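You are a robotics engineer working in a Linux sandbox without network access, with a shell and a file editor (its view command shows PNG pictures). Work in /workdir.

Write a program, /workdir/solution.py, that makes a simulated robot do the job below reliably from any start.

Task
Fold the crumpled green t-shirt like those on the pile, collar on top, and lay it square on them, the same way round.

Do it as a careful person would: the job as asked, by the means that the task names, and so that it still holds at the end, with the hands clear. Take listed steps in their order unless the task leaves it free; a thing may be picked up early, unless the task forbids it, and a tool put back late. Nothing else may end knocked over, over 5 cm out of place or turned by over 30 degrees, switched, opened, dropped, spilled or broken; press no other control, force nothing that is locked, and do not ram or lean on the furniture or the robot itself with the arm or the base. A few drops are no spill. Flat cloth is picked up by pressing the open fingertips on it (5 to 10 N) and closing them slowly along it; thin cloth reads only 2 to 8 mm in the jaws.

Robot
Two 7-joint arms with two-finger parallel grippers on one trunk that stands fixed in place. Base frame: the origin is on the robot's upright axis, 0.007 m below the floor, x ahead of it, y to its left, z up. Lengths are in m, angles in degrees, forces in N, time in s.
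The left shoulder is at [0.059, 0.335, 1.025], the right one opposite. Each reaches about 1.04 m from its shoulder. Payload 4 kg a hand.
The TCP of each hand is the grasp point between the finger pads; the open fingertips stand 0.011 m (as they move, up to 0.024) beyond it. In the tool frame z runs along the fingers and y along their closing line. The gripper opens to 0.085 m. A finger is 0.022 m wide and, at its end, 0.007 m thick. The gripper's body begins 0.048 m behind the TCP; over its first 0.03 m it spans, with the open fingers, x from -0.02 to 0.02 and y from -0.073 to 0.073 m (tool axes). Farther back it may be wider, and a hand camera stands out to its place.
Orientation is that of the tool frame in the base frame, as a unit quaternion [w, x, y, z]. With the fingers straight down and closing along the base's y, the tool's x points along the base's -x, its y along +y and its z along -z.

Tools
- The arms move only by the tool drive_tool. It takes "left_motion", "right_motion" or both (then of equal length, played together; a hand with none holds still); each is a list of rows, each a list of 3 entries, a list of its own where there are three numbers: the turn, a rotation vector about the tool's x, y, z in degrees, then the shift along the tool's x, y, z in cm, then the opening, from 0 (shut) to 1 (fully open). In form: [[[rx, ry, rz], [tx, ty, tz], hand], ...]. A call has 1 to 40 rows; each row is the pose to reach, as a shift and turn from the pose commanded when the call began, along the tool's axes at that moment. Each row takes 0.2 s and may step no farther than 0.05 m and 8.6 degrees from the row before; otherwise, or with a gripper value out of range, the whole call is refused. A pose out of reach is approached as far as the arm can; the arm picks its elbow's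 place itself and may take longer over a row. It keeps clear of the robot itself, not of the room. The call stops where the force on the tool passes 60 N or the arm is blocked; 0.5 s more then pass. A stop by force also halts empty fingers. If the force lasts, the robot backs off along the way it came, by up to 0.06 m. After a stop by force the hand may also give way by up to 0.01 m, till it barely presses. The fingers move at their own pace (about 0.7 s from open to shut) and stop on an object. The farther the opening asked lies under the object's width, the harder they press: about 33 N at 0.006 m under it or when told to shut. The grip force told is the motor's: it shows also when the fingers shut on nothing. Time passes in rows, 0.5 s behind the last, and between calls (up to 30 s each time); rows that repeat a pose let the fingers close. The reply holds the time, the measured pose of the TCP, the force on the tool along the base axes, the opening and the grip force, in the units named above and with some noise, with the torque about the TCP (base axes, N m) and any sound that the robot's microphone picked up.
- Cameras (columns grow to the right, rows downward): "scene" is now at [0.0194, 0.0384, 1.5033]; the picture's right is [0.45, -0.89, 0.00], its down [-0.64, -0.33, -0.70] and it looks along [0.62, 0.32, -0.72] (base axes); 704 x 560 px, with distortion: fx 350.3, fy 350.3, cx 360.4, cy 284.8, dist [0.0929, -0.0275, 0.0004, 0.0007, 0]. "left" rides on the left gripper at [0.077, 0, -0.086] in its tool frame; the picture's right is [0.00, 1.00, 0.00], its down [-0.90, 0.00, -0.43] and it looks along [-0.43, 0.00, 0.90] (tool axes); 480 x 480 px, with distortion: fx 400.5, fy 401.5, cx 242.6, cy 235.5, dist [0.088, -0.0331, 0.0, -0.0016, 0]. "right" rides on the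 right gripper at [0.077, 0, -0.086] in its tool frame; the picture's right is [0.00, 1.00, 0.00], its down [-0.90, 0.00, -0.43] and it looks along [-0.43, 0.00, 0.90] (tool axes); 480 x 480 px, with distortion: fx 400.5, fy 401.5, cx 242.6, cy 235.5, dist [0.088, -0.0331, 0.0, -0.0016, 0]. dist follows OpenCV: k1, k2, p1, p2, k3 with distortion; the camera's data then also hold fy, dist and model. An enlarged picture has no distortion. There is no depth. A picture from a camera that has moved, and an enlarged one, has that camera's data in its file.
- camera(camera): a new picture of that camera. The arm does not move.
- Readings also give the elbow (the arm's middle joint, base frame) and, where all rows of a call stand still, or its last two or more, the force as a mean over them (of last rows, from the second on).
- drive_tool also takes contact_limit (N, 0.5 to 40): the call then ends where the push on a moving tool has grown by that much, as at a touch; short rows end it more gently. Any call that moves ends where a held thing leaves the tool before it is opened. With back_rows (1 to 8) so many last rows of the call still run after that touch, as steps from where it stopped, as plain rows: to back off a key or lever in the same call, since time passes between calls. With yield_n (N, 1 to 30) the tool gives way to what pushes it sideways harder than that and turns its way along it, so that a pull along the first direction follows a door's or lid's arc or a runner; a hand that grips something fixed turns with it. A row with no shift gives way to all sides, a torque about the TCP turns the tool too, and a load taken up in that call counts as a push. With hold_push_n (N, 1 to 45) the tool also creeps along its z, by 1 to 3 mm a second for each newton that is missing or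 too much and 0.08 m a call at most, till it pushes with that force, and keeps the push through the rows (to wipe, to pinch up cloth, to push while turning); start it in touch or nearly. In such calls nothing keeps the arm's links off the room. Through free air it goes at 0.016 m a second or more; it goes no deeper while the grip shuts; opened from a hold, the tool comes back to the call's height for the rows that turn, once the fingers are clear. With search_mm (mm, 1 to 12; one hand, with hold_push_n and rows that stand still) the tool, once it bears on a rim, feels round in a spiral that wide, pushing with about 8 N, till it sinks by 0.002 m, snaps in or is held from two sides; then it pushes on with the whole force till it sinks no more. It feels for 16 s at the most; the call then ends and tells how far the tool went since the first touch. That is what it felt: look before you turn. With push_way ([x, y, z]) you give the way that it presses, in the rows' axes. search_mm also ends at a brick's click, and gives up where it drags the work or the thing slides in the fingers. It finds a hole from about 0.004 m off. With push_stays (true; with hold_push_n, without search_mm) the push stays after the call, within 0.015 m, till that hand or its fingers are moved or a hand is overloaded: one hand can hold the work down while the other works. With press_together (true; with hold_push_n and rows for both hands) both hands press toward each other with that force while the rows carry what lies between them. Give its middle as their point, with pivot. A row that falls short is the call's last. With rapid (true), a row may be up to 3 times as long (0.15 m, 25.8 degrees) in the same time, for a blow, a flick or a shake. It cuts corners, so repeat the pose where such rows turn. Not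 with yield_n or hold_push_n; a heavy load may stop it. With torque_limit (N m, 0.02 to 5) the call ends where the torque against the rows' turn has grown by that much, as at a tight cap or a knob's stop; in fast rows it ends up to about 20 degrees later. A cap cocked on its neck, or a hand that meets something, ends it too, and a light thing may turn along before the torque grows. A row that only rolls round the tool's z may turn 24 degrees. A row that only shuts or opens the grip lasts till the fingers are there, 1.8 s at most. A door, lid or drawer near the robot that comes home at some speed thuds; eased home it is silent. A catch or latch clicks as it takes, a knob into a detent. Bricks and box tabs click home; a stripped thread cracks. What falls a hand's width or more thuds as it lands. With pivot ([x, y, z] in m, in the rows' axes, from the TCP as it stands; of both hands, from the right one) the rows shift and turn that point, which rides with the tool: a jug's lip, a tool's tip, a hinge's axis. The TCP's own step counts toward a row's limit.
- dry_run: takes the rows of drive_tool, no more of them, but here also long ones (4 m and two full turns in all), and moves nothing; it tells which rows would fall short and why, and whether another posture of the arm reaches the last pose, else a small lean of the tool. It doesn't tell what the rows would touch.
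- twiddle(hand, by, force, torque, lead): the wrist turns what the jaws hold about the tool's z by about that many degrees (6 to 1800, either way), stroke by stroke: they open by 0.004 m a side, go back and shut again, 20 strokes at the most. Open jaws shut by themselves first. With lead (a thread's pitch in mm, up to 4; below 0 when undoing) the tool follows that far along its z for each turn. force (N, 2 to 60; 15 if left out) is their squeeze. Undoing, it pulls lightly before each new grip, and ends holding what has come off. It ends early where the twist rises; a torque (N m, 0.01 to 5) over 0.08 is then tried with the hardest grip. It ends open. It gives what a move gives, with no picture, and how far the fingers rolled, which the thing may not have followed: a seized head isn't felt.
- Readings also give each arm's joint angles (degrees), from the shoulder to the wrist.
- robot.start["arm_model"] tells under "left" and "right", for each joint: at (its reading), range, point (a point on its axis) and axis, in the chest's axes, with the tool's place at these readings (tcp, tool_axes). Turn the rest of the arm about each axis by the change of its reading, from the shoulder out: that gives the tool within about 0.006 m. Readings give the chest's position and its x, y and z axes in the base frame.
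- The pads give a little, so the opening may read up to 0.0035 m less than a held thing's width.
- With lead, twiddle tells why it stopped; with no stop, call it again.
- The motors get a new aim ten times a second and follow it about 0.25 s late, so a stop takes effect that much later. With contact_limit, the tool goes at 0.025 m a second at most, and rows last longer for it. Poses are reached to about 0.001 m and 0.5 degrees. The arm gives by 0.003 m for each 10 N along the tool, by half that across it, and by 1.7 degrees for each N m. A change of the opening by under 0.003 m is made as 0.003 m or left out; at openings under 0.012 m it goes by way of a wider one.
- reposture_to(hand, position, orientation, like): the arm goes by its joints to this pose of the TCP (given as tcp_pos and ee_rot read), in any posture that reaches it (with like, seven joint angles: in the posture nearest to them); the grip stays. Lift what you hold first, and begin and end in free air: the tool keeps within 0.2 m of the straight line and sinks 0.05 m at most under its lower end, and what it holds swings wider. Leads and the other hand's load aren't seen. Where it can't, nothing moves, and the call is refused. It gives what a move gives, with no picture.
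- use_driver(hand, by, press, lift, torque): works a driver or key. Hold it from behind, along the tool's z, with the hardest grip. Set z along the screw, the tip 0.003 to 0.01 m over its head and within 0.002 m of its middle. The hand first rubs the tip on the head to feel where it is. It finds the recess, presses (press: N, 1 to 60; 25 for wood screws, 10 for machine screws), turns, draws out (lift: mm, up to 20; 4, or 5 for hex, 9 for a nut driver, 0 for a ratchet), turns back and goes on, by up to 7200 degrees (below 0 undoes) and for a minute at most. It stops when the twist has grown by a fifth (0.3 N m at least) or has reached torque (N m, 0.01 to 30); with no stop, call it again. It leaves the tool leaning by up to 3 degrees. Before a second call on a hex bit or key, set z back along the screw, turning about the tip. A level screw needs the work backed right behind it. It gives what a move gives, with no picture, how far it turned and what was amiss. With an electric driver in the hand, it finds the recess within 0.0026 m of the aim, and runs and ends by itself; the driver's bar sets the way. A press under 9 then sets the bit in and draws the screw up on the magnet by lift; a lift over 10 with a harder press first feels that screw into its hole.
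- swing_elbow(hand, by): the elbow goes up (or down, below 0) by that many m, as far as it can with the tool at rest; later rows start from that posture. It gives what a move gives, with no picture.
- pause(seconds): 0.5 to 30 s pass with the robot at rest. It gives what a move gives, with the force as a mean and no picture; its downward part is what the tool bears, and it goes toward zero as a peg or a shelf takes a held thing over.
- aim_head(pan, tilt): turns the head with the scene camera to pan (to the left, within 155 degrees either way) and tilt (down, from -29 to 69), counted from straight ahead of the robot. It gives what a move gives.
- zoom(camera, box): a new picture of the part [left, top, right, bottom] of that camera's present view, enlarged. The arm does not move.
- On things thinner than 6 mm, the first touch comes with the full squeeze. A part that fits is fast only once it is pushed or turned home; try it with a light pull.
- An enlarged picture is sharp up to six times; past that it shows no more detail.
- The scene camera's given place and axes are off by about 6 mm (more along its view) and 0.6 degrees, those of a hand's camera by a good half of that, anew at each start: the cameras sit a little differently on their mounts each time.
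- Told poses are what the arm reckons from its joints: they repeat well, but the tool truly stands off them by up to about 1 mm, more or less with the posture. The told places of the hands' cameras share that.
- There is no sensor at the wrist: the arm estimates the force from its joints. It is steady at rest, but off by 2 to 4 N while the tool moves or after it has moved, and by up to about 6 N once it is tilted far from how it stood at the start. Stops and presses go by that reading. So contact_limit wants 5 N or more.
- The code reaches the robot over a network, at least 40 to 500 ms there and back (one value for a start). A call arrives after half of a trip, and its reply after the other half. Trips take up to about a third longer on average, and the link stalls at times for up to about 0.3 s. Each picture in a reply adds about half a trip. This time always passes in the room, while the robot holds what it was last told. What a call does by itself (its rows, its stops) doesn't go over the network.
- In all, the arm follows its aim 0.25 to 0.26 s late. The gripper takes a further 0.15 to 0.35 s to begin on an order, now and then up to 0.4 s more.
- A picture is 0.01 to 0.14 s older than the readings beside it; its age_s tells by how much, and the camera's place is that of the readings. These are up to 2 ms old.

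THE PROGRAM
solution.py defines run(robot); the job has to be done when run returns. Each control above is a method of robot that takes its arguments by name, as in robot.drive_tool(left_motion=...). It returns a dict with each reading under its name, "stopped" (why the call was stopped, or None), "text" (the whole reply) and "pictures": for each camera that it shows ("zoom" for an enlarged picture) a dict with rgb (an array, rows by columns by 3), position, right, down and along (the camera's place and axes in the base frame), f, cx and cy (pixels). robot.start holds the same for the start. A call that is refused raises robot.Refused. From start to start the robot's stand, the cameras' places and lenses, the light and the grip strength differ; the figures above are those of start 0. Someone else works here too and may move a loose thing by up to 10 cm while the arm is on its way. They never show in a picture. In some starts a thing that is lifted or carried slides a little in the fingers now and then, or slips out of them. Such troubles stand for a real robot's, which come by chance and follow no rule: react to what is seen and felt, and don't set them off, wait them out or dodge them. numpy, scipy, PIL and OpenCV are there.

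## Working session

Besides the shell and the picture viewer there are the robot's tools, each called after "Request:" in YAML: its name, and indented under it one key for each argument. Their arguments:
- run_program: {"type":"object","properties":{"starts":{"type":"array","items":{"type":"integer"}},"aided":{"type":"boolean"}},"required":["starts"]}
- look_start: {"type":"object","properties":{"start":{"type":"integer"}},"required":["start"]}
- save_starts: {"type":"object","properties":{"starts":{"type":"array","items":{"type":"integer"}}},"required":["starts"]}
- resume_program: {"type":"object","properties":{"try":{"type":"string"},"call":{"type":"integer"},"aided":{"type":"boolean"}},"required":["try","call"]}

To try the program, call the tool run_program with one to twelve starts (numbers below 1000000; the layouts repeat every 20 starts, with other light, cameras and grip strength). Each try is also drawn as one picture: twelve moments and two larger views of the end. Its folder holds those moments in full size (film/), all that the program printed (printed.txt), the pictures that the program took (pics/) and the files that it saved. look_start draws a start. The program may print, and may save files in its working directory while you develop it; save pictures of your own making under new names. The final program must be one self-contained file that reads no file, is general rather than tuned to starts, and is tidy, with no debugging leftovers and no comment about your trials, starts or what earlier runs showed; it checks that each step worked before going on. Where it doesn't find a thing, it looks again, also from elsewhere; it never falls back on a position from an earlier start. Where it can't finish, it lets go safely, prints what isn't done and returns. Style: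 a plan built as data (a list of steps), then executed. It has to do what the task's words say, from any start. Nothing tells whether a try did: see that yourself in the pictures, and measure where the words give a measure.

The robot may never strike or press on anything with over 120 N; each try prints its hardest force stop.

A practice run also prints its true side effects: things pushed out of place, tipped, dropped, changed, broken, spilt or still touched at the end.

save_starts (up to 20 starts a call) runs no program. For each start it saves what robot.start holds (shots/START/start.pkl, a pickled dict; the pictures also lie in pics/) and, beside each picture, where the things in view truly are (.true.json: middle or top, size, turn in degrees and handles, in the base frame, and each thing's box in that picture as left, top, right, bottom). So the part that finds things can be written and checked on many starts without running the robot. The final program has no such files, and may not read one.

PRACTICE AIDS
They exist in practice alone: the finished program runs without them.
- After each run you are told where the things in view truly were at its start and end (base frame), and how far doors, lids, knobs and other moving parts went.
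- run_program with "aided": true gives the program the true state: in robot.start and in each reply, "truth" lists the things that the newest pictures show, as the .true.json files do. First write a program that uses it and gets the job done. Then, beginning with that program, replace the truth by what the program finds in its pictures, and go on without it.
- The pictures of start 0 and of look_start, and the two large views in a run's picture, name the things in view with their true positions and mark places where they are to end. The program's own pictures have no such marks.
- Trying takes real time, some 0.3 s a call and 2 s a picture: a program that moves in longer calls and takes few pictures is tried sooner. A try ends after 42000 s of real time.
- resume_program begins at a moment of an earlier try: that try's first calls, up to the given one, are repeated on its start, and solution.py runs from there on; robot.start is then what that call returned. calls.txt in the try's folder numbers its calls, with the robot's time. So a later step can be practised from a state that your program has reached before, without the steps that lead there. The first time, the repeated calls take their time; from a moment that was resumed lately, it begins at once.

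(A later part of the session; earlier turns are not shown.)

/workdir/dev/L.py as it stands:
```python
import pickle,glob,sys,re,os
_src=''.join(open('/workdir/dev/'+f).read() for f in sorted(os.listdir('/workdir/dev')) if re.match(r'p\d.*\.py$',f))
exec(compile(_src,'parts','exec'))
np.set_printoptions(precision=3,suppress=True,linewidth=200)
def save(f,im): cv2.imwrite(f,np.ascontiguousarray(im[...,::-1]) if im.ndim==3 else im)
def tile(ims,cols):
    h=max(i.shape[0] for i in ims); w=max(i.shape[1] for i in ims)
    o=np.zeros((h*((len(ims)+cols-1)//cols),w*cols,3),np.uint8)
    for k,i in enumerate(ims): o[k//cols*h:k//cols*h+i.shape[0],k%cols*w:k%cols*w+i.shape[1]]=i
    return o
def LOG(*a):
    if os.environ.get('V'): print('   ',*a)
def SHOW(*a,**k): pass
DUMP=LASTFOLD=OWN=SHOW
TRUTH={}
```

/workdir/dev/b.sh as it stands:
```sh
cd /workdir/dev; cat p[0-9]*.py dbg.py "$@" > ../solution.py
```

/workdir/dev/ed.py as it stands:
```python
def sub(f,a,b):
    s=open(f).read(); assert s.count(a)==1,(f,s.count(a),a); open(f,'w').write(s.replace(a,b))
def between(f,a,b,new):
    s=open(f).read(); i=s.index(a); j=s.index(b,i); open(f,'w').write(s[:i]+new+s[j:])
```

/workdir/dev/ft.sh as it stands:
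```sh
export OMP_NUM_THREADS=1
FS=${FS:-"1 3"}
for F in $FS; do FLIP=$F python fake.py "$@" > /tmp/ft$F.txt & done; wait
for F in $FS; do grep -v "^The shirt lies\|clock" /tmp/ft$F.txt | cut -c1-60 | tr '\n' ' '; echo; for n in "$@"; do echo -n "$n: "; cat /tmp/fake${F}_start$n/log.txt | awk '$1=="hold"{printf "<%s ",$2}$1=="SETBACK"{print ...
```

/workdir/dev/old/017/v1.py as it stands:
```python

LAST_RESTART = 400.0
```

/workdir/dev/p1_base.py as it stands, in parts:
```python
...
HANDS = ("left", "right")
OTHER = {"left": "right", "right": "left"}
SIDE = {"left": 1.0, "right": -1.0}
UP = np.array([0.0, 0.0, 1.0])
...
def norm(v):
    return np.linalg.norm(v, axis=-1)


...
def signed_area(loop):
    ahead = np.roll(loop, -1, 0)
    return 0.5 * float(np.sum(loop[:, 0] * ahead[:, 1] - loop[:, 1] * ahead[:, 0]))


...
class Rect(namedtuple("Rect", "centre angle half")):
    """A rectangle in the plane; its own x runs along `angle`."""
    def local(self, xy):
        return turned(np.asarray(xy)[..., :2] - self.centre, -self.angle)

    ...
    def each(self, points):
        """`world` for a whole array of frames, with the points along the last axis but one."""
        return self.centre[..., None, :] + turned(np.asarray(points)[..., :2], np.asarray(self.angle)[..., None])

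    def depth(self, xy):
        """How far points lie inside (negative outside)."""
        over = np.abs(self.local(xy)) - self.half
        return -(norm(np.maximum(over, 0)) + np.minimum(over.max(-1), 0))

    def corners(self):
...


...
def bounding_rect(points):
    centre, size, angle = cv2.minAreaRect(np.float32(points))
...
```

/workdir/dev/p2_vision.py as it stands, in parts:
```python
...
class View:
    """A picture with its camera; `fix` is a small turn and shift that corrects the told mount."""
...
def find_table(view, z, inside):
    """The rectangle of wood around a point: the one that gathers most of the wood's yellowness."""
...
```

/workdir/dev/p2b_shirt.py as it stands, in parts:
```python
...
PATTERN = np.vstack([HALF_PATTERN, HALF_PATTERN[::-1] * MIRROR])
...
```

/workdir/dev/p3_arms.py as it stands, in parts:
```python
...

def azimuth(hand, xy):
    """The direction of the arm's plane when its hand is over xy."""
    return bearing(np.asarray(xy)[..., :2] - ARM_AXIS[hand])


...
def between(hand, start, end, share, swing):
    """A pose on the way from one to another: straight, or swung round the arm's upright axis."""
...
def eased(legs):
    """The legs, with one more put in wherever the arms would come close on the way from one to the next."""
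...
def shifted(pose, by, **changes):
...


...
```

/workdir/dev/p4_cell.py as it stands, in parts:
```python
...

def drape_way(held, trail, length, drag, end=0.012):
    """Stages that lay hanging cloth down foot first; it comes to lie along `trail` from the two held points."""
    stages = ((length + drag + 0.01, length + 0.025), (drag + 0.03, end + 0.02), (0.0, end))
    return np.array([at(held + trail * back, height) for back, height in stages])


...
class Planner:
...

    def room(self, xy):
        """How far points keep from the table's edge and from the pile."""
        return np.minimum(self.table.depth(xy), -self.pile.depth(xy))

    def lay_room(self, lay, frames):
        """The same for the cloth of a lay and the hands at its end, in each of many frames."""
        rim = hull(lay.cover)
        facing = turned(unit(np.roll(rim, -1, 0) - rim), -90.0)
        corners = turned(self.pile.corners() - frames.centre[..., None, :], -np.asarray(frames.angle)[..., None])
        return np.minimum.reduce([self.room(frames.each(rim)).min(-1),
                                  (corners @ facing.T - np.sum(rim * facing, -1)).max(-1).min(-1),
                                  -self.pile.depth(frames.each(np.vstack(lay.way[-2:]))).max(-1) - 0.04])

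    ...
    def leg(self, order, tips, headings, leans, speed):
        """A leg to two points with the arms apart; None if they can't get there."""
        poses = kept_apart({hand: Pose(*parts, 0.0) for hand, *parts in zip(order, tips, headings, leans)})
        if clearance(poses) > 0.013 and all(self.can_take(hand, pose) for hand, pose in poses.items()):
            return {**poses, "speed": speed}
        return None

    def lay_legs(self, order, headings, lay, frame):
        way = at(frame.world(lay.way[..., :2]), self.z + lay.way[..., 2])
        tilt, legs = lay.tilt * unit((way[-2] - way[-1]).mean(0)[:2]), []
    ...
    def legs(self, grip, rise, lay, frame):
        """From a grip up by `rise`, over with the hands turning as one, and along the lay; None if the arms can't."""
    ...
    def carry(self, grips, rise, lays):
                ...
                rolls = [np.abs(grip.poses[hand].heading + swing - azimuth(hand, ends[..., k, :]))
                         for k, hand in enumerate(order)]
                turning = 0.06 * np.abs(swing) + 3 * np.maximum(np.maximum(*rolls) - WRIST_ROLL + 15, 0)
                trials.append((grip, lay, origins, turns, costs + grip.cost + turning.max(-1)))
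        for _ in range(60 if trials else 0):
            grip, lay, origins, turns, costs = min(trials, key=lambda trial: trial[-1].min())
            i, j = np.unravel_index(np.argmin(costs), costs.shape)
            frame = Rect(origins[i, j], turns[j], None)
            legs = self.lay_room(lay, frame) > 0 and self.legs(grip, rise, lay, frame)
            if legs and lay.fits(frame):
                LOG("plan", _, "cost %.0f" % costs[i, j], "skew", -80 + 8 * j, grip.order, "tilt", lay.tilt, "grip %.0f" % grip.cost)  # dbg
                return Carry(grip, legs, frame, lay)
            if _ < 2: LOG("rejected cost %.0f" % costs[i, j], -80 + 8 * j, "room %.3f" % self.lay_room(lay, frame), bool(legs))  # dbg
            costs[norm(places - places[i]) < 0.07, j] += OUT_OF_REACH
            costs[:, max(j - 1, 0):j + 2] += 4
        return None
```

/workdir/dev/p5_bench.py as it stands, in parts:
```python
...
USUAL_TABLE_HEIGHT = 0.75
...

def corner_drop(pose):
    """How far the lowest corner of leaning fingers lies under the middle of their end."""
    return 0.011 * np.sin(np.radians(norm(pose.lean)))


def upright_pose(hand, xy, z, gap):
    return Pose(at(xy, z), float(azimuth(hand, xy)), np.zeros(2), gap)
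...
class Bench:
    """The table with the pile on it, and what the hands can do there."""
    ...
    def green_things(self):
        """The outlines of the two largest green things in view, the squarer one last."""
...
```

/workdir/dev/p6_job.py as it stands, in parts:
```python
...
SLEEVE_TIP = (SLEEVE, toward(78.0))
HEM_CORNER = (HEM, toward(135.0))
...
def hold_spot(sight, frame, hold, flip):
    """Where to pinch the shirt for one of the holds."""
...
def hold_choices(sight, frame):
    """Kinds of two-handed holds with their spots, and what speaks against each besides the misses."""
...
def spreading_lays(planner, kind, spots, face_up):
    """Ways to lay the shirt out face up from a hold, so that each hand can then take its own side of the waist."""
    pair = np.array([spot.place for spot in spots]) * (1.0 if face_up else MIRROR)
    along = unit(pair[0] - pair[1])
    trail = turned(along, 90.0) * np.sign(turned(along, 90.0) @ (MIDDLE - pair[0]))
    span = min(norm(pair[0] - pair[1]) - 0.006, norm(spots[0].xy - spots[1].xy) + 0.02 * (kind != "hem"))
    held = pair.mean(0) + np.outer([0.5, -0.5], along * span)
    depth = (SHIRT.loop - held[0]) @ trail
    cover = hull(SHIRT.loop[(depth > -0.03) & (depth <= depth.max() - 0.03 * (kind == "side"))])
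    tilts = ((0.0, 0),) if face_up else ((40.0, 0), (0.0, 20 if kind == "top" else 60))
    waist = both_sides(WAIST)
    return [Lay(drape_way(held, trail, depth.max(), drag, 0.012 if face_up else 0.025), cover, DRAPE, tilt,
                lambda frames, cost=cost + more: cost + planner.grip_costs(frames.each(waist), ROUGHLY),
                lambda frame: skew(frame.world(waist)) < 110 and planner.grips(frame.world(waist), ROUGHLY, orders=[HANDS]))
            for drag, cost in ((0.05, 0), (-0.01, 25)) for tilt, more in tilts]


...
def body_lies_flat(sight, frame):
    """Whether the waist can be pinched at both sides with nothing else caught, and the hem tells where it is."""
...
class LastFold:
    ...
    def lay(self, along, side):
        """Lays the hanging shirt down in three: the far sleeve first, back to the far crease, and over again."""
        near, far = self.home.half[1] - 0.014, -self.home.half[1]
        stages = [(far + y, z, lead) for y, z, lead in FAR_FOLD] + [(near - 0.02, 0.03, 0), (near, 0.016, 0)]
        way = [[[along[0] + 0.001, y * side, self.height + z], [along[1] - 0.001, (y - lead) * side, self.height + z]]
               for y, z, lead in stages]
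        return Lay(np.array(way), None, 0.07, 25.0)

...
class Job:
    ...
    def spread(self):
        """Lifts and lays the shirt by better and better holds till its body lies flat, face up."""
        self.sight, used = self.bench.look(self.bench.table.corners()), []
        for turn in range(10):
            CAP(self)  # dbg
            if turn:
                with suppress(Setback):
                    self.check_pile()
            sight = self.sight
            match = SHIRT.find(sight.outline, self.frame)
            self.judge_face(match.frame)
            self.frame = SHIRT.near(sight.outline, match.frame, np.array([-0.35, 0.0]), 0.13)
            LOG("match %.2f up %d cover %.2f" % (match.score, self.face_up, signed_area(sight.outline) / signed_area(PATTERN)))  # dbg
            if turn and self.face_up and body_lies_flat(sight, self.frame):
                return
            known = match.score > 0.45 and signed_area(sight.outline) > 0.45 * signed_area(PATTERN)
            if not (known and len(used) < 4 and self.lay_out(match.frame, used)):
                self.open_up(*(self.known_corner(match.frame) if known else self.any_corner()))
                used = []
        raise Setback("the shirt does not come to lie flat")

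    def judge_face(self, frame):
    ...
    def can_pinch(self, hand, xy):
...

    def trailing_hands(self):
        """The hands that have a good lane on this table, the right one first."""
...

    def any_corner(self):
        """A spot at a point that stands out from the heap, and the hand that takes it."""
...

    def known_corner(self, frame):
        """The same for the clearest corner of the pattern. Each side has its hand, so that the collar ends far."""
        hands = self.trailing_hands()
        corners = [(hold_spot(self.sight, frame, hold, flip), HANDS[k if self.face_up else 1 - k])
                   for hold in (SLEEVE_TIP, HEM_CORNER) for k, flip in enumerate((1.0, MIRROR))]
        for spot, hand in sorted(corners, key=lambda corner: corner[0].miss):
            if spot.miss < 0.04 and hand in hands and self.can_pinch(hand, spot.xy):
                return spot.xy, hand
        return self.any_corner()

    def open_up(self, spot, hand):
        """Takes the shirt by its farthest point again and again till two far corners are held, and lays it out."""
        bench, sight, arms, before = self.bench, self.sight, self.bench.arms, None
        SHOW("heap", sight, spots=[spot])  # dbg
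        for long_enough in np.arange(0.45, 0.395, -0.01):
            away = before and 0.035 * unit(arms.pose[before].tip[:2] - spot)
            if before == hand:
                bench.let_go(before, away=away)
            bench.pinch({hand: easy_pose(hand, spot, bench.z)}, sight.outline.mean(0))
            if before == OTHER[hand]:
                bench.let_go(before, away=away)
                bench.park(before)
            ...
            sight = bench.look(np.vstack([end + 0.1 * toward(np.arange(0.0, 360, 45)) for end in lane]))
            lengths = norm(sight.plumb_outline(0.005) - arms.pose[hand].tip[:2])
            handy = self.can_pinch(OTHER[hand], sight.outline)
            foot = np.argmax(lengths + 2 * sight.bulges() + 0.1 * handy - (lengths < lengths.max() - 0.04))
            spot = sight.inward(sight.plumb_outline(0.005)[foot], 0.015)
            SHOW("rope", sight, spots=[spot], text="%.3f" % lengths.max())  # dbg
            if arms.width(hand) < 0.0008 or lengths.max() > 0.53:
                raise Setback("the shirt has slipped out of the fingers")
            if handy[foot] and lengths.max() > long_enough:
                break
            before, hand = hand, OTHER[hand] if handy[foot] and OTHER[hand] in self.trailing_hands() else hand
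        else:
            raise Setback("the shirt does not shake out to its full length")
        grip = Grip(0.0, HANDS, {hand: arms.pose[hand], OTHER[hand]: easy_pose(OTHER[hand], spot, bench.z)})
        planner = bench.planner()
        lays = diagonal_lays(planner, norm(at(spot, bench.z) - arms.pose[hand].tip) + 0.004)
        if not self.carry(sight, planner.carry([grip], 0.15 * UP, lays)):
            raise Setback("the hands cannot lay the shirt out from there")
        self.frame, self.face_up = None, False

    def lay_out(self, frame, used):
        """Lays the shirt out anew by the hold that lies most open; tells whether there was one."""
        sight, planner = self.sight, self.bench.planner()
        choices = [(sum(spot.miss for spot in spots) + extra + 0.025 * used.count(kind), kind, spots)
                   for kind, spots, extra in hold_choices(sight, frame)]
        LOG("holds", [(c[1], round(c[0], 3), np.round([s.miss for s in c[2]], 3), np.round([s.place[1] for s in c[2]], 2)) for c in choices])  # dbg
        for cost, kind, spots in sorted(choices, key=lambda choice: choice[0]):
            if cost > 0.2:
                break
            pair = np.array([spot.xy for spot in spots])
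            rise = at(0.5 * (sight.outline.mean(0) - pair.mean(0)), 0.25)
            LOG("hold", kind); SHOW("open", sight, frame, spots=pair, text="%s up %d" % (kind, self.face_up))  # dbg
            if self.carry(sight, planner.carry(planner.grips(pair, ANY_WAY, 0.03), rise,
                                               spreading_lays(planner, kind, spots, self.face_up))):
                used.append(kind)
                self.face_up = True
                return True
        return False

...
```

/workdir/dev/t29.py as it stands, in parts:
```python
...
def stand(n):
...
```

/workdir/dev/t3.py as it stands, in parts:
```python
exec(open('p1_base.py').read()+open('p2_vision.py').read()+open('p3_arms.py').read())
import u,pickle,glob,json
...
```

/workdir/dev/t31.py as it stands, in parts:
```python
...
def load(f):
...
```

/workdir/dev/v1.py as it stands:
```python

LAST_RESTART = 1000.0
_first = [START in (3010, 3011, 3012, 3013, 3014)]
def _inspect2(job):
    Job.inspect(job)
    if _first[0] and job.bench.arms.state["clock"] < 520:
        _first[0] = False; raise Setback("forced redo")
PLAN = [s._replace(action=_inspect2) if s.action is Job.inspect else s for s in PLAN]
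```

```bash
cd /workdir/dev; mkdir -p old/019; cp p[0-9]*.py old/019/; cat > /tmp/e.py <<'EOF'
from ed import *
sub('p5_bench.py', '''def corner_drop(pose):
    """How far the lowest corner of leaning fingers lies under the middle of their end."""
    return 0.011 * np.sin(np.radians(norm(pose.lean)))


''', '')
sub('p3_arms.py', '''def azimuth(hand, xy):''', '''def corner_drop(pose):
    """How far the lowest corner of leaning fingers lies under the middle of their end."""
    return 0.011 * np.sin(np.radians(norm(pose.lean)))


def azimuth(hand, xy):''')
sub('p4_cell.py', '''                return None
        return eased(legs)''', '''                return None
        for leg, hand in product(legs[-2:], HANDS):
            leg[hand] = shifted(leg[hand], corner_drop(leg[hand]) * UP)
        return eased(legs)''')
sub('p4_cell.py', 'drag, end=0.012):', 'drag, end=0.011):')
sub('p6_job.py', '0.012 if face_up else 0.025)', '0.011 if face_up else 0.018)')
sub('p6_job.py', '[(near - 0.02, 0.03, 0), (near, 0.016, 0)]', '[(near - 0.02, 0.025, 0), (near, 0.012, 0)]')
sub('p6_job.py', '''            if turn and self.face_up and body_lies_flat(sight, self.frame):
                return
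            known = match.score > 0.45 and signed_area(sight.outline) > 0.45 * signed_area(PATTERN)
            if not (known''', '''            known = match.score > 0.45 and signed_area(sight.outline) > 0.45 * signed_area(PATTERN)
            if turn and self.face_up and body_lies_flat(sight, self.frame):
                # Front and back lie evenly on each other only when it was last hung from the shoulders.
                if used[-1:] == ["top"] or used.count("top") > 1 or not self.lay_out(match.frame, used, ["top"]):
                    return
            elif not (known''')
sub('p6_job.py', 'def lay_out(self, frame, used):', 'def lay_out(self, frame, used, kinds=("top", "side", "hem")):')
sub('p6_job.py', 'for kind, spots, extra in hold_choices(sight, frame)]', 'for kind, spots, extra in hold_choices(sight, frame) if kind in kinds]')
between('p6_job.py', '    def known_corner(self, frame):', '        SHOW("heap"', '''    def known_corner(self, frame):
        """The same for the clearest corner of the pattern, and whether it is on that hand's own side (1 or -1).

        With each hand on its own side, the shirt comes to lie the same way round as the pile."""
        options = []
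        for hold, side, hand in product((SLEEVE_TIP, HEM_CORNER), (1, -1), self.trailing_hands()):
            spot = hold_spot(self.sight, frame, hold, np.array([1, side]))
            own_side = side * SIDE[hand] * (1 if self.face_up else -1)
            if spot.miss < 0.04 and self.can_pinch(hand, spot.xy):
                options.append((spot.miss - 0.02 * own_side, spot.xy, hand, own_side))
        return min(options, key=lambda option: option[0])[1:] if options else self.any_corner()

    def open_up(self, spot, hand, own_side=0):
        """Takes the shirt by its farthest point again and again till two far corners are held, and lays it out."""
        bench, sight, arms, before = self.bench, self.sight, self.bench.arms, None
''')
sub('p6_job.py', '''            if handy[foot] and lengths.max() > long_enough:
                break
            before, hand = hand, OTHER[hand] if handy[foot] and OTHER[hand] in self.trailing_hands() else hand
''', '''            if own_side >= 0 and handy[foot] and lengths.max() > long_enough - 0.02 * own_side:
                break
            before = hand
            if own_side >= 0 and handy[foot] and OTHER[hand] in self.trailing_hands():
                hand = OTHER[hand]
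            else:
                own_side = -own_side
''')
EOF
PYTHONPATH=. python /tmp/e.py; cat t28.py; cat t30.py; cat fake.py
```

```text
from L import *
import L, json, ast, time
for d in sys.argv[1:]:
    B = pickle.load(open(glob.glob(d + "/k*_bench.pkl")[0], "rb"))
    zs = sorted(glob.glob(d + "/pics/*_zoom.png")); k = -1
    b = Bench.__new__(Bench); b.z, b.pile_top, b.fix, b.table, b.pile = B["z"], B["pile_top"], B["fix"], Rect(*B["table"]), Rect(*B["pile"])
    load = 0; n = 0; out = []
    for l in open(d + "/log.txt"):
        if re.match(r"#\d+ t=\d+ zoom", l): k += 1
        if l.startswith("STEP smooth") or l.startswith("STEP push"): load = 0.03
        if l.startswith("pile ") and "[([" in l:
            n += 1
            if n < 4 or n > 12: continue
            T = ast.literal_eval(l[l.index("[(["):]); pic = json.load(open(zs[k][:-3] + "json")); pic["rgb"] = cv2.imread(zs[k])[..., ::-1].copy()
            b.zoom = lambda *a: pic
            c = np.mean([x[0][:2] for x in T], 0); t = time.time(); ms = []
            L.LOG = lambda *a: ms.append(a[0])
            try: b.find_pile(c + 0.01, load); r = "%s %.0f" % (np.int32(1000 * (b.pile.centre - c)), wrap(b.pile.angle - T[0][1]))
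            except Setback: r = "FAIL"
            out.append("%s%s (%s)" % ("L" if load else "", r, ms[-1][8:] if ms else ""))
    print(d[-9:], " | ".join(out), "t %.2f" % (time.time() - t))
from L import *
import json
d = sys.argv[1]; zs = sorted(glob.glob(d + "/pics/*_zoom.png")); ns = [int(m.group(1)) for l in open(d + "/log.txt") if (m := re.match(r"#(\d+) t=\d+ zoom", l))]
ims = []
for n in sys.argv[2:]:
    im = cv2.imread(zs[ns.index(int(n))])[..., ::-1].copy(); m = green_mask(im); o = im.copy(); o[m] = o[m] // 2 + [120, 0, 120]
    ims += [im, o]; print(im.shape, np.median(im[m], 0), np.percentile(im[m][:, 1] / np.maximum(im[m][:, 2], 1), [5, 50, 95]))
save("/tmp/m.jpg", tile([cv2.resize(i, None, fx=.7, fy=.7) for i in ims], 4))
"""A kinematic stand-in for catching plain code errors offline: the cloth is painted where it was meant to go."""
import numpy as np, pickle, glob, cv2, json, os, sys, time
from scipy.spatial.transform import Rotation as R
class Fake:
    class Refused(Exception): pass
    def __init__(s, n):
        s.start = pickle.load(open(f'/workdir/shots/{n}/start.pkl', 'rb')); s.st = {k: v for k, v in s.start.items() if k != 'pictures'}; s.st['text'] = ''
        s.truth = json.load(open(f'/workdir/shots/{n}/pics/000_scene.true.json'))['things']; s.z = s.truth[0]['neck'][2] - .003
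        s.paint = None
    def rep(s, **k): return {**s.st, **k}
    def reposture_to(s, hand, position, orientation, like=None):
        s.st[hand + '_tcp_pos'] = position; s.st[hand + '_ee_rot'] = orientation; return s.rep()
    def camera(s, camera): return s.rep(pictures=s.start['pictures'])
    def pause(s, seconds): return s.rep()
    def zoom(s, camera, box): return s.rep(pictures={'zoom': s.paint or s.start['pictures']['scene']})
    def drive_tool(s, rapid=False, contact_limit=None, hold_push_n=None, push_way=None, **k):
        json.dumps(k); stop = None
        for h in ('left', 'right'):
            if h + '_motion' not in k: continue
            w, x, y, z = s.st[h + '_ee_rot']; R0 = R.from_quat([x, y, z, w]); p0 = np.array(s.st[h + '_tcp_pos']); pr, Rr = p0, R0
            assert 1 <= len(k[h + '_motion']) <= 40
            for r, t, g in k[h + '_motion']:
                p = p0 + R0.apply(t) / 100; Q = R0 * R.from_rotvec(r, degrees=True); f = 3 if rapid else 1
                if np.linalg.norm(p - pr) > .05 * f or np.degrees((Rr.inv() * Q).magnitude()) > 8.6 * f or not 0 <= g <= 1: raise s.Refused('row')
                pr, Rr = p, Q
                if contact_limit and p[2] < s.z + .08: stop = 'touch'; break
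            x, y, z, w = Q.as_quat(); s.st[h + '_ee_rot'] = [w, x, y, z]; s.st[h + '_tcp_pos'] = p.tolist(); s.st[h + '_width'] = max(g * .085, .008); n = len(k[h + '_motion'])
        s.st['clock'] += .2 * n + .7
        return s.rep(stopped=stop)
def play(n):
    F = int(os.environ.get("FLIP", 0))
    os.makedirs(f'/tmp/fake{F}_start{n}', exist_ok=True); os.chdir(f'/tmp/fake{F}_start{n}'); os.system('rm -f *')
    g = {}; exec(compile(open('/workdir/solution.py').read(), '/workdir/solution.py', 'exec'), g)
    f = Fake(int(n)); B = g['Bench']; g['DUMP'] = lambda *a: None; g['MOST_SETBACKS'] = 0
    if 'TUNE' in g: g['TUNE']['way'] = 0
    def survey(b):
        for h in g['HANDS']: b.arms.straighten(h)
        b.z = f.z; b.pile_top = f.z + .041
        b.wide = f.start['pictures']['scene']; f.b = b
        heap = np.array(f.truth[0]['centre'][:2]); k = np.array(f.truth[0]['corners']); a = float(g['bearing'](k[0] - k[2])) - 65.8
        T = f.T = g['Rect'](heap, a, None); pc = T.world([-.018, -.373])
        b.table = g['Rect'](T.world([0.0975, 0.024]), a, np.array([.3125, .631])); b.pile = b.top_shirt = g['Rect'](pc, a + 1.5, np.array([.111, .092]))
        paint(heap + .1 * g['toward'](np.arange(0., 360, 72)))
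    def paint(poly, frame=None):
        pic = dict(f.start['pictures']['scene']); k = 3
        pic.update(f=pic['f'] * k, fy=pic['fy'] * k, cx=pic['cx'] * k, cy=pic['cy'] * k); im = np.zeros((560 * k, 704 * k, 3), np.uint8) + np.uint8([180, 130, 80]); v = g['View'](pic)
        fill = lambda p, c, z: cv2.fillPoly(im, [np.int32(8 * v.pixels(g['at'](p, z)))], c, cv2.LINE_AA, shift=3)
        fill(poly, (50, 100, 70), f.z + .004)
        if frame is not None: fill(frame.world(g['Rect'](g['CHEST'], 0., np.array([.022, .052])).corners()), (200, 200, 200), f.z + .01)
        pic['rgb'] = im; f.paint = pic
    trail, carry, plan = B.trail, B.carry, g['Planner'].carry
    def trail2(b, h, **k):
        start, end = trail(b, h, **k); paint(end + g['turned'](np.array([[0, 0], [.36, -.07], [.47, 0], [.36, .07]]), g['bearing'](start - end))); return start, end
    def plan2(*a):
        t = time.time(); r = plan(*a); g['LOG']('plan time %.2f' % (time.time() - t)); return r
    def carry2(b, s, p, *a):
        carry(b, s, p, *a); fr = p.frame; L = p.legs
        g['LOG']('   at %.0f' % g['wrap'](fr.angle - f.T.angle), 'L', *[f.T.local(L[i]['left'].tip) for i in (0, 7, -1)], 'R', *[f.T.local(L[i]['right'].tip) for i in (0, 7, -1)])
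        if p.lay.cover is None: return
        if len(p.lay.cover) == 4 and p.lay.cover[0, 1] == .25:
            ends = [L[-1][h].tip[:2] for h in g['HANDS']][::1 if F % 2 else -1]; tr = g['unit'](L[-3]['left'].tip[:2] - L[-1]['left'].tip[:2])
            for flip in (1, g['MIRROR']):
                P = np.vstack([g['PATTERN'][-5:], g['PATTERN'][:8]]) * flip
                Q = g['turned'](P - (P[0] + P[-1]) / 2, g['bearing'](ends[0] - ends[1]) - g['bearing'](P[0] - P[-1]))
                if Q.mean(0) @ tr > 0:
                    f.n = getattr(f, 'n', 0) + 1; right_way = F < 2 or f.n > 1
                    o = np.mean(ends, 0) - .02 * tr; an = g['bearing'](ends[0] - ends[1]) - g['bearing'](P[0] - P[-1])
                    away = tr @ g['turned'](L[-1]['left'].tip[:2] - L[-1]['right'].tip[:2], -90.) > 0
                    paint(Q + o, g['Rect'](o - g['turned']((P[0] + P[-1]) / 2, an), an, None) if away == right_way else None)
        elif p.lay.speed == .12:
            H = np.array([[-.02, .01], [0, .054], [-.02, .086], [-.02, .157], [-.066, .157], [-.123, .248], [-.204, .189], [-.197, .153], [-.222, .153]])
            paint(fr.world(np.vstack([H, H[::-1] * [1, -1]])), fr)
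        else: paint(fr.world(g['PATTERN']), fr)
    def find_pile(b, near, load=0): b.pile = b.top_shirt = b.pile._replace(centre=near); g['LOG']('pile at', f.T.local(near))
    B.survey, B.trail, B.carry, B.find_pile, g['Planner'].carry = survey, trail2, carry2, find_pile, plan2
    class Scan:
        def __init__(s, views, stack, z):
            s.views, s.stack = views, stack; s.inner, s.outer = (g['Grid'](stack._replace(half=stack.half + m), .001) for m in (-.02, .07))
            f.scans = getattr(f, 'scans', 0) + 1
            s.heights = z + (f.scans > 1) * (.03 + .02 * np.exp(-g['norm'](stack.local(s.inner.points()) - [-.08, -.06]) / .08))
        def chest(s, h): return s.stack
        def reach(s, *a): return .09
    g['Scan'] = Scan
    g['run'](f); print(n, 'clock %.0f' % f.st['clock'])
if __name__ == '__main__':
    for n in sys.argv[1:]: play(n)
```

```bash
cd /workdir/dev; python t28.py ../runs/019_start30{12,13,00,16} 2>&1 | cut -c1-330; echo 'LAST_RESTART = 1000.0' > v1.py; sh b.sh v1.py; time FS="0 3" sh ft.sh 15 5030 0 1 19 27; grep -l "survey\|green_things" t*.py
```

```text
start3012 [  4 -10] -2 (020) | [ 4 -9] -2 (019) | [ 4 -9] -2 (020) | [ 4 -9] -2 (019) | [ 4 -9] -2 (019) | [ 4 -9] -2 (019) | [  4 -10] -2 (019) | [  4 -10] -2 (019) | [ 4 -9] -2 (019) t 0.29
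start3013 [-8 -4] -1 (020) | [-8 -4] -1 (019) | [-8 -4] -1 (019) | [-8 -4] -1 (019) | [-8 -4] -1 (020) | [-8 -4] -1 (019) | [-8 -4] -1 (019) | [-8 -4] -1 (019) | [-8 -4] -1 (019) t 0.25
start3000 [-3 -5] -1 (015) | [-4 -5] -1 (016) | [-4 -5] -1 (016) | [-4 -5] -1 (018) | [-4 -5] -1 (016) | [-3 -5] -1 (015) | [-3 -3] -1 (017) | L[-5 -4] 1 (028) | L[-6 -5] 1 (032) t 0.29
start3016 [-4 -5] -1 (020) | [-3 -5] -1 (020) | [-4 -5] -1 (019) | [-4 -5] -1 (020) | [-4 -5] -1 (019) | [-3 -5] -1 (019) | [-4 -5] -1 (020) | [ 3 -6] -1 (017) | L[-4 -4] 0 (020) t 0.29
inspect [-0. -0. -0. -0.] [0. 0.] 0 0.042 Stopped, since the shirt does not come to lie flat. Not done inspect [-0. -0. -0. -0.] [0. 0.] 0 0.042 inspect [-0. -0. -0. -0.] [0. 0.] 0 0.042 inspect [-0. -0. -0. -0.] [0. 0.] 0 0.042 inspect [-0. -0. -0. -0.] [0. 0.] 0 0.042 
15: #0 c147 sk0 g0 T0 t0 @-4 | <top #0 c318 sk0 g42 T0 t0 @-4 | #8 c406 sk-8 g162 T25 t4 @-12 | @2 | LF c153 g72 sw14 T25 s-1 -0.124] push 0 lean short 0.253 push 0 lean short 0.183 push 0 lean short 0.113 push 0 lean short 0.043 
5030: #0 c237 sk0 g0 T0 t0 @2 | <top t0 <side t0 #0 c237 sk0 g0 T0 t0 @2 | <top t0 <side t0 #0 c237 sk0 g0 T0 t0 @2 | <top t0 <side t0 #0 c237 sk0 g0 T0 t0 @2 | <top t0 <side t0 #0 c237 sk0 g0 T0 t0 @2 | <top t0 <side t0 #0 c237 sk0 g0 T0 t0 @2 | <top t0 <side t0 #0 c237 sk0 g0 T0 t0 @2 | <top t0 <side t0
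0: #0 c106 sk0 g0 T0 t0 @-48 | <top #0 c118 sk-24 g18 T40 t1 @-72 | #0 c217 sk48 g25 T25 t3 @0 | @2 | LF c93 g34 sw1 T25 s1 -0.224] push 0 lean short 0.152 push 0 lean short 0.034 
1: #0 c44 sk0 g0 T0 t0 @2 | <top #0 c57 sk0 g3 T40 t0 @2 | #0 c150 sk-32 g15 T25 t2 @-30 | @2 | LF c120 g69 sw31 T25 s-1 0.076] push 0 lean short 0.451 
19: #0 c89 sk8 g0 T0 t0 @4 | <top #0 c172 sk8 g21 T40 t0 @4 | #0 c234 sk-32 g77 T25 t4 @-36 | @2 | LF c130 g68 sw38 T25 s-1 -0.273] push 0 lean short 0.101 
27: #0 c113 sk8 g0 T0 t0 @-32 | <top #0 c134 sk-16 g24 T40 t1 @-56 | #0 c207 sk40 g32 T25 t4 @-0 | @2 | LF c85 g35 sw2 T25 s1 -0.373] 
inspect [-0. -0. -0. -0.] [0. 0.] 0 0.042 Stopped, since the shirt does not come to lie flat. Not done inspect [-0. -0. -0. -0.] [0. 0.] 0 0.042 inspect [-0. -0. -0. -0.] [0. 0.] 0 0.042 inspect [-0. -0. -0. -0.] [0. 0.] 0 0.042 inspect [-0. -0. -0. -0.] [0. 0.] 0 0.042 
15: #0 c147 sk0 g0 T0 t0 @-4 | <top t1 <side t0 #0 c147 sk0 g0 T0 t0 @-4 | <top #0 c318 sk0 g42 T0 t0 @-4 | #8 c406 sk-8 g162 T25 t4 @-12 | @2 | LF c153 g72 sw14 T25 s-1 -0.124] push 0 lean short 0.253 push 0 lean short 0.183 push 0 lean short 0.113 push 0 lean short 0.043 
5030: #0 c237 sk0 g0 T0 t0 @2 | <top t1 <side t0 #0 c237 sk0 g0 T0 t0 @2 | <top t0 <side t0 #0 c237 sk0 g0 T0 t0 @2 | <top t0 <side t0 #0 c237 sk0 g0 T0 t0 @2 | <top t0 <side t0 #0 c237 sk0 g0 T0 t0 @2 | <top t0 <side t0 #0 c237 sk0 g0 T0 t0 @2 | <top t0 <side t0 #0 c237 sk0 g0 T0 t0 @2 | <top t0 <side t0
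0: #0 c106 sk0 g0 T0 t0 @-48 | <top t1 <side t1 #0 c106 sk0 g0 T0 t0 @-48 | <top #0 c106 sk-24 g9 T40 t0 @-72 | #0 c217 sk48 g25 T25 t3 @0 | @2 | LF c93 g34 sw1 T25 s1 -0.224] push 0 lean short 0.152 push 0 lean short 0.034 
1: #0 c44 sk0 g0 T0 t0 @2 | <top #51 c331 sk-80 g3 T0 t2 @102 | #2 c245 sk-40 g85 T25 t3 @142 | @2 | LF c129 g67 sw-141 T25 s1 0.026] push 0 lean short 0.401 
19: #0 c89 sk8 g0 T0 t0 @4 | <top t2 <side #0 c221 sk0 g37 T0 t0 @69 | <top t0 #0 c253 sk-16 g92 T25 t4 @-20 | @2 | LF c135 g62 sw22 T25 s-1 -0.174] push 0 lean short 0.203 push 0 lean short 0.121 push 0 lean short 0.051 
27: #0 c113 sk8 g0 T0 t0 @-32 | <top t2 <side t1 #0 c113 sk8 g0 T0 t0 @-32 | <top #0 c119 sk-16 g12 T40 t0 @-56 | #0 c207 sk40 g32 T25 t4 @-0 | @2 | LF c85 g35 sw2 T25 s1 -0.373] 
real	1m9.679s
user	2m3.325s
sys	0m1.946s
```

```bash
cd /workdir/dev; cat > t35.py <<'EOF'
from t29 import *
import L
ns = sorted(int(x) for x in os.listdir('/workdir/shots'))
out = []
for n in ns:
    try: b = stand(n)
    except Exception as e: print(n, 'x'); continue
    near = -b.table.local(np.zeros(2))[0] - b.table.half[0]
    out.append((round(float(near), 3), n, round(b.table.angle), round(float(b.table.local(np.zeros(2))[1]), 2)))
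print(sorted(out))
EOF
python t35.py; grep -v "^#\|^     " /tmp/fake0_start5030/log.txt | head -30 | cut -c1-250
```

```text
[(0.471, 8, 51, 0.28), (0.471, 108, 6, 0.18), (0.471, 5008, 51, 0.28), (0.475, 9, 50, 0.27), (0.475, 1009, 5, 0.27), (0.475, 2009, 5, 0.27), (0.475, 5009, 50, 0.27), (0.475, 5029, 50, 0.27), (0.476, 11, -2, 0.27), (0.476, 1011, -2, 0.27), (0.476, 2011, -2, 0.27), (0.476, 2015, 49, 0.29), (0.476, 5011, -2, 0.27), (0.476, 5013, 48, 0.28), (0.476, 5015, 49, 0.29), (0.476, 5031, -2, 0.27), (0.476, 5035, 49, 0.29), (0.477, 2013, 48, 0.27), (0.478, 13, 3, 0.27), (0.478, 5026, 4, 0.29), (0.478, 5033, 3, 0.27), (0.479, 6, 49, 0.29), (0.479, 106, 49, 0.29), (0.479, 2006, 49, 0.29), (0.479, 5006, 49, 0.29), (0.481, 0, 48, 0.28), (0.481, 2, -2, 0.28), (0.481, 17, 51, 0.28), (0.481, 20, 48, 0.28), (0.481, 22, -2, 0.28), (0.481, 102, -2, 0.28), (0.481, 2000, 48, 0.28), (0.481, 2002, -2, 0.28), (0.481, 2017, 50, 0.28), (0.481, 5000, 48, 0.28), (0.481, 5017, 51, 0.28), (0.481, 5020, 48, 0.28), (0.481, 5022, -2, 0.28), (0.481, 5037, 51, 0.28), (0.482, 5002, -2, 0.28), (0.488, 10, -2, 0.26), (0.488, 1010, -2, 0.26), (0.488, 2010, -2, 0.26), (0.489, 3, 51, 0.26), (0.489, 23, 51, 0.26), (0.489, 103, 6, 0.26), (0.489, 2003, 51, 0.26), (0.489, 5003, 51, 0.26), (0.489, 5010, -2, -0.14), (0.489, 5023, 6, 0.26), (0.491, 14, 0, 0.05), (0.491, 34, 1, 0.25), (0.491, 2014, 1, 0.25), (0.491, 5014, 1, 0.25), (0.491, 5034, 1, 0.25), (0.492, 1, -2, 0.28), (0.492, 18, 48, 0.27), (0.492, 2018, 3, 0.27), (0.492, 5018, 48, 0.27), (0.492, 5021, -2, 0.28), (0.492, 5038, 48, 0.27), (0.493, 21, -2, 0.27), (0.493, 101, -2, 0.27), (0.493, 2001, -2, 0.27), (0.493, 5001, -2, 0.27), (0.493, 5024, 3, 0.27), (0.494, 5, 0, 0.25), (0.494, 105, 0, 0.25), (0.494, 2005, 0, 0.25), (0.494, 5005, 0, 0.25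), (0.494, 5025, 0, 0.25), (0.495, 4, 48, 0.26), (0.495, 104, 48, 0.26), (0.495, 2004, 48, 0.26), (0.495, 5004, 48, 0.26), (0.498, 12, 51, 0.27), (0.498, 1012, 51, 0.27), (0.498, 2012, 51, 0.27), (0.498, 5012, 51, 0.27), (0.498, 5032, 51, 0.27), (0.503, 7, 40, 0.37), (0.503, 107, 40, 0.37), (0.504, 27, 40, 0.07), (0.504, 47, -5, 0.27), (0.504, 2007, 40, 0.07), (0.504, 5007, 40, 0.07), (0.504, 5027, 40, 0.07), (0.516, 16, 40, 0.26), (0.516, 2016, 40, 0.26), (0.516, 5016, 40, 0.26), (0.516, 5036, 40, 0.26), (0.517, 36, -5, 0.26), (0.521, 2008, 6, 0.03), (0.521, 5028, 6, 0.03), (0.544, 19, 4, 0.01), (0.544, 2019, 4, 0.01), (0.544, 5019, 4, 0.01), (0.544, 5039, 4, 0.01), (0.627, 15, 4, 0.04), (0.688, 5030, -2, -0.04)]
STEP find the shirt and the pile 0.0
STEP have the shirt lie clear of the pile 0.0
pile at [-0.018 -0.373]
pile at [-0.018 -0.373]
STEP spread the shirt face up 0.0
match 0.23 up 0 cover 0.17
plan 0 cost 237 skew 0 ('left', 'right') tilt 0.0 grip 0
plan time 0.18
   at 2 L [-0.11   0.435] [-0.22   0.244] [0.1   0.258] R [-0.051 -0.012] [-0.2   -0.212] [ 0.12  -0.198]
pile at [-0.018 -0.373]
match 1.50 up 0 cover 0.72
holds [('top', 0.01, array([0.007, 0.003]), array([ 0.19, -0.19])), ('hem', 0.241, array([0.189, 0.007]), array([ 0.15, -0.15])), ('side', 0.217, array([0.003, 0.189]), array([0.23, 0.15])), ('side', 0.037, array([0.005, 0.007]), array([-0.23, -0.15]
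hold top
rejected cost 533 0 room -0.004 False
rejected cost 553 0 room -0.004 False
plan time 0.28
hold side
rejected cost 1431 32 room 0.023 False
rejected cost 1445 32 room 0.023 False
plan time 0.47
plan 0 cost 237 skew 0 ('left', 'right') tilt 0.0 grip 0
plan time 0.16
   at 2 L [-0.11   0.435] [-0.22   0.244] [0.1   0.258] R [-0.051 -0.012] [-0.2   -0.212] [ 0.12  -0.198]
pile at [-0.018 -0.373]
match 1.50 up 0 cover 0.72
holds [('top', 0.01, array([0.007, 0.003]), array([ 0.19, -0.19])), ('hem', 0.241, array([0.189, 0.007]), array([ 0.15, -0.15])), ('side', 0.217, array([0.003, 0.189]), array([0.23, 0.15])), ('side', 0.037, array([0.005, 0.007]), array([-0.23, -0.15]
hold top
rejected cost 533 0 room -0.004 False
rejected cost 553 0 room -0.004 False
plan time 0.23
```

```bash
cd /workdir/dev; cat > /tmp/e.py <<'EOF'
from ed import *
sub('p4_cell.py', '''    def lay_room(self, lay, frames):''', '''    def lay_room(self, lay, frames, overhang=0.0):''')
sub('p4_cell.py', '''        return np.minimum.reduce([self.room(frames.each(rim)).min(-1),''', '''        return np.minimum.reduce([self.room(frames.each(rim), overhang).min(-1),''')
sub('p4_cell.py', '''    def room(self, xy):''', '''    def room(self, xy, overhang=0.0):''')
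sub('p4_cell.py', '''np.minimum(self.table.depth(xy), -self.pile.depth(xy))''', '''np.minimum(self.table.depth(xy) + overhang, -self.pile.depth(xy))''')
sub('p4_cell.py', '''legs = self.lay_room(lay, frame) > 0 and''', '''legs = self.lay_room(lay, frame, overhang=0.02) > 0 and''')
EOF
PYTHONPATH=. python /tmp/e.py; sh b.sh v1.py; FS="0 1" sh ft.sh 5030;  grep -v "^#\|^     " /tmp/fake0_start5030/log.txt | head -30 | cut -c1-250
```

```text
inspect [-0. -0. -0. -0.] [0. 0.] 0 0.042 
5030: #0 c237 sk0 g0 T0 t0 @2 | <top #0 c533 sk0 g45 T40 t0 @2 | #13 c548 sk8 g192 T25 t3 @10 | @2 | LF c203 g144 sw-9 T25 s-1 -0.224] push 0 lean short 0.152 push 0 lean short 0.082 
inspect [-0. -0. -0. -0.] [0. 0.] 0 0.042 
5030: #0 c237 sk0 g0 T0 t0 @2 | <top #0 c533 sk0 g45 T40 t0 @2 | #13 c548 sk8 g192 T25 t3 @10 | @2 | LF c203 g144 sw-9 T25 s-1 -0.224] push 0 lean short 0.152 push 0 lean short 0.082 
STEP find the shirt and the pile 0.0
STEP have the shirt lie clear of the pile 0.0
pile at [-0.018 -0.373]
pile at [-0.018 -0.373]
STEP spread the shirt face up 0.0
match 0.23 up 0 cover 0.17
plan 0 cost 237 skew 0 ('left', 'right') tilt 0.0 grip 0
plan time 0.19
   at 2 L [-0.11   0.435] [-0.22   0.244] [0.1   0.258] R [-0.051 -0.012] [-0.2   -0.212] [ 0.12  -0.198]
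pile at [-0.018 -0.373]
match 1.50 up 0 cover 0.72
holds [('top', 0.01, array([0.007, 0.003]), array([ 0.19, -0.19])), ('hem', 0.241, array([0.189, 0.007]), array([ 0.15, -0.15])), ('side', 0.217, array([0.003, 0.189]), array([0.23, 0.15])), ('side', 0.037, array([0.005, 0.007]), array([-0.23, -0.15]
hold top
plan 0 cost 533 skew 0 ('right', 'left') tilt 40.0 grip 45
plan time 0.30
   at 2 L [-0.148  0.108] [-0.281  0.202] [0.102 0.218] R [ 0.085 -0.18 ] [-0.265 -0.175] [ 0.118 -0.158]
pile at [-0.018 -0.373]
match 2.68 up 1 cover 1.00
flat? [0.001 0.002] [0.002 0.001] [ True  True  True  True]
STEP fold its lower half under 56.29999999999999
rejected cost 467 0 room 0.019 True
rejected cost 472 -16 room 0.018 True
last fold cost 204 grip 143 swing -9 tilt 25 side -1 ('right', 'left') askew [24, 0] leans [41. 18. 51. -0.] [ 31.  25.  19. -11.] [ 27.  26.  48. -18.]
plan 13 cost 548 skew 8 ('left', 'right') tilt 25.0 grip 192
plan time 3.25
   at 10 L [-0.014  0.153] [0.077 0.304] [-0.164  0.26 ] R [-0.003 -0.103] [0.125 0.045] [-0.116  0.   ]
half: slope 0.3 top -0.002 fold [-0.22 -0.22 -0.22 -0.22 -0.22 -0.22 -0.22 -0.22 -0.22] hem {1: -0.02096000949615552, -1: -0.021005751909101006} width -0.24459206696252048 0.2446717000696833 laid [-0.002  0.   ] -0.09844074429213379 
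STEP slide the pile to where both hands reach 75.99999999999997
pile at [-0.018 -0.373]
half: slope 0.3 top -0.002 fold [-0.22 -0.22 -0.22 -0.22 -0.22 -0.22 -0.22 -0.22 -0.22] hem {1: -0.02096000949615552, -1: -0.021005751909101006} width -0.24459206696252048 0.2446717000696833 laid [-0.002  0.   ] -0.09844074429213379 
```

```bash
cd /workdir/dev; cat > t36.py <<'EOF'
from t29 import *
import L
ns = sorted(int(x) for x in os.listdir('/workdir/shots')); bad = []
for n in ns:
    b = stand(n); T, P = b.table, b.pile; st = pickle.load(open(f'/workdir/shots/{n}/start.pkl', 'rb'))
    class A: 
        def call(s, *a, **k): return st
    b.arms = A(); th = b.green_things()
    if len(th) != 2: bad.append((n, 'count', len(th))); continue
    heap, pile = (l.mean(0) for l in th); t = find_table(View(b.wide), b.z, heap)
    e = np.abs(T.depth(t.corners())).max()
    if norm(pile - P.centre) > .03 or e > .05: bad.append((n, round(float(norm(pile - P.centre)), 3), round(float(e), 3), t.half.round(2).tolist()))
print(len(ns), bad)
EOF
time python t36.py
```

```text
100 [(0, 'count', 1), (3, 'count', 1), (4, 'count', 1), (5, 0.393, 0.015, [0.31, 0.61]), (6, 0.377, 0.02, [0.32, 0.58]), (7, 0.372, 0.711, [0.67, 0.64]), (8, 'count', 1), (9, 'count', 1), (12, 0.39, 0.026, [0.31, 0.48]), (15, 0.4, 0.008, [0.31, 0.43]), (16, 'count', 1), (17, 'count', 1), (18, 'count', 1), (19, 0.386, 0.033, [0.3, 0.55]), (23, 0.387, 0.017, [0.31, 0.5]), (27, 'count', 1), (101, 0.382, 0.022, [0.29, 0.61]), (104, 'count', 1), (106, 'count', 1), (107, 0.378, 0.438, [0.53, 0.63]), (108, 0.385, 0.015, [0.31, 0.62]), (1012, 'count', 1), (2000, 'count', 1), (2001, 0.019, 0.051, [0.29, 0.57]), (2003, 0.396, 0.588, [0.6, 0.52]), (2004, 'count', 1), (2005, 0.399, 0.014, [0.31, 0.54]), (2006, 'count', 1), (2007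, 0.384, 0.012, [0.31, 0.52]), (2008, 0.383, 0.01, [0.31, 0.62]), (2012, 0.378, 0.013, [0.31, 0.56]), (2013, 0.382, 0.052, [0.33, 0.58]), (2014, 0.376, 0.009, [0.31, 0.55]), (2015, 0.392, 0.015, [0.3, 0.52]), (2016, 'count', 1), (2017, 'count', 1), (2018, 0.378, 0.021, [0.3, 0.53]), (2019, 0.384, 0.005, [0.31, 0.61]), (5000, 'count', 1), (5003, 0.377, 0.011, [0.31, 0.49]), (5004, 'count', 1), (5005, 0.034, 0.133, [0.16, 0.56]), (5006, 'count', 1), (5007, 'count', 1), (5008, 0.388, 0.015, [0.3, 0.56]), (5009, 0.384, 0.025, [0.31, 0.5]), (5011, 0.021, 0.061, [0.29, 0.59]), (5012, 'count', 1), (5013, 0.375, 0.007, [0.31, 0.56]), (5014, 0.031, 0.023, [0.31, 0.63]), (5015, 'count', 1), (5016, 0.385, 0.032, [0.3, 0.57]), (5018, 'count', 1), (5019, 0.391, 0.019, [0.31, 0.57]), (5020, 0.376, 0.028, [0.31, 0.59]), (5026, 0.389, 0.013, [0.3, 0.57]), (5027, 0.382, 0.136, [0.37, 0.46]), (5028, 0.384, 0.017, [0.31, 0.54]), (5029, 0.377, 0.325, [0.48, 0.56]), (5030, 'count', 1), (5032, 0.373, 0.02, [0.31, 0.51]), (5033, 0.391, 0.021, [0.31, 0.6]), (5035, 'count', 1), (5036, 'count', 1), (5037, 'count', 1), (5038, 0.389, 0.02, [0.31, 0.55]), (5039, 'count', 1)]
real	0m6.773s
user	0m5.991s
sys	0m0.966s
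```

```bash
cd /workdir/dev; cat > t36.py <<'EOF'
from L import *
import L, json
out = []
for d in sorted(glob.glob('/workdir/runs/01[3-9]_start*') + glob.glob('/workdir/runs/02*_start*')):
    bf = glob.glob(d + "/k*_bench.pkl"); fs = sorted(glob.glob(d + "/pics/*_scene.png"))
    if not bf or len(fs) < 2: continue
    B = pickle.load(open(bf[0], "rb")); pic = json.load(open(fs[1][:-3] + "json")); pic["rgb"] = cv2.imread(fs[1])[..., ::-1].copy()
    b = Bench.__new__(Bench); b.z = USUAL_TABLE_HEIGHT
    class A: 
        def call(s, *a, **k): return {"pictures": {"scene": pic}}
    b.arms = A(); th = b.green_things(); T = Rect(*B['table'])
    if len(th) != 2: out.append((d[14:], 'count')); continue
    heap, pile = (l.mean(0) for l in th); t = find_table(View(pic, B['fix']), B['z'], heap)
    out.append("%s %s %.3f %.3f" % (d[23:], [round(float(signed_area(l) / np.prod(bounding_rect(l).half) / 4), 2) for l in th], norm(pile - B['pile'][0]), np.abs(T.depth(t.corners())).max()))
print(" | ".join(map(str, out)))
EOF
python t36.py
```

```text
0 [0.8, 0.92] 0.016 0.000 | 1 [0.8, 0.92] 0.007 0.000 | 10 [0.8, 0.91] 0.012 0.001 | 12 [0.79, 0.92] 0.025 0.008 | 13 [0.79, 0.91] 0.009 0.001 | 14 [0.79, 0.92] 0.017 0.000 | 15 [0.8, 0.92] 0.021 0.000 | 19 [0.8, 0.92] 0.013 0.001 | 2 [0.8, 0.93] 0.023 0.000 | 3 [0.79, 0.91] 0.016 0.001 | 5 [0.79, 0.93] 0.019 0.000 | 7 [0.79, 0.91] 0.006 0.001 | 0 [0.8, 0.92] 0.014 0.000 | 15 [0.8, 0.92] 0.026 0.001 | 16 [0.8, 0.92] 0.011 0.000 | 19 [0.8, 0.92] 0.015 0.001 | 3 [0.79, 0.91] 0.015 0.001 | 4 [0.8, 0.92] 0.017 0.000 | 5 [0.79, 0.93] 0.017 0.000 | 7 [0.79, 0.91] 0.007 0.001 | 8 [0.8, 0.92] 0.001 0.000 | 9 [0.8, 0.92] 0.028 0.001 | 0 [0.8, 0.92] 0.004 0.000 | 1 [0.8, 0.92] 0.015 0.000 | 12 [0.79, 0.92] 0.032 0.001 | 14 [0.79, 0.92] 0.018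 0.000 | 15 [0.8, 0.92] 0.030 0.001 | 16 [0.8, 0.92] 0.007 0.000 | 19 [0.8, 0.92] 0.013 0.001 | 2 [0.8, 0.93] 0.027 0.000 | 27 [0.8, 0.92] 0.005 0.000 | 3 [0.79, 0.91] 0.022 0.001 | 5 [0.79, 0.93] 0.027 0.000 | 7 [0.79, 0.91] 0.006 0.007 | 107 [0.8, 0.91] 0.009 0.000 | 15 [0.8, 0.92] 0.032 0.001 | 2000 [0.8, 0.92] 0.003 0.001 | 2001 [0.8, 0.92] 0.028 0.000 | 2003 [0.8, 0.92] 0.020 0.000 | 2007 [0.8, 0.93] 0.009 0.001 | 2008 [0.8, 0.92] 0.012 0.000 | 2009 [0.8, 0.91] 0.010 0.000 | 2014 [0.79, 0.91] 0.003 0.000 | 2016 [0.8, 0.92] 0.034 0.000 | 2019 [0.8, 0.92] 0.001 0.000 | 47 [0.79, 0.91] 0.020 0.001 | 107 [0.8, 0.92] 0.009 0.000 | 2009 [0.8, 0.91] 0.009 0.000 | 2014 [0.79, 0.91] 0.002 0.000 | 2019 [0.81, 0.92] 0.001 0.000 | 3000 [0.8, 0.92] 0.025 0.000 | 3001 [0.78, 0.92] 0.012 0.010 | 3002 [0.8, 0.93] 0.036 0.001 | 3003 [0.79, 0.92] 0.022 0.000 | 3004 [0.8, 0.92] 0.041 0.000 | 3005 [0.79, 0.93] 0.015 0.000 | 3006 [0.79, 0.91] 0.008 0.000 | 3009 [0.79, 0.91] 0.017 0.000 | 3000 [0.8, 0.92] 0.026 0.000 | 3007 [0.79, 0.92] 0.004 0.000 | 3008 [0.8, 0.93] 0.018 0.000 | 3010 [0.8, 0.92] 0.015 0.000 | 3011 [0.79, 0.91] 0.003 0.000 | 3012 [0.8, 0.92] 0.019 0.004 | 3013 [0.79, 0.89] 0.007 0.001 | 3014 [0.8, 0.93] 0.026 0.001 | 3015 [0.8, 0.92] 0.019 0.000 | 3016 [0.79, 0.91] 0.010 0.001 | 3017 [0.79, 0.92] 0.011 0.000 | 3019 [0.79, 0.92] 0.006 0.007
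```

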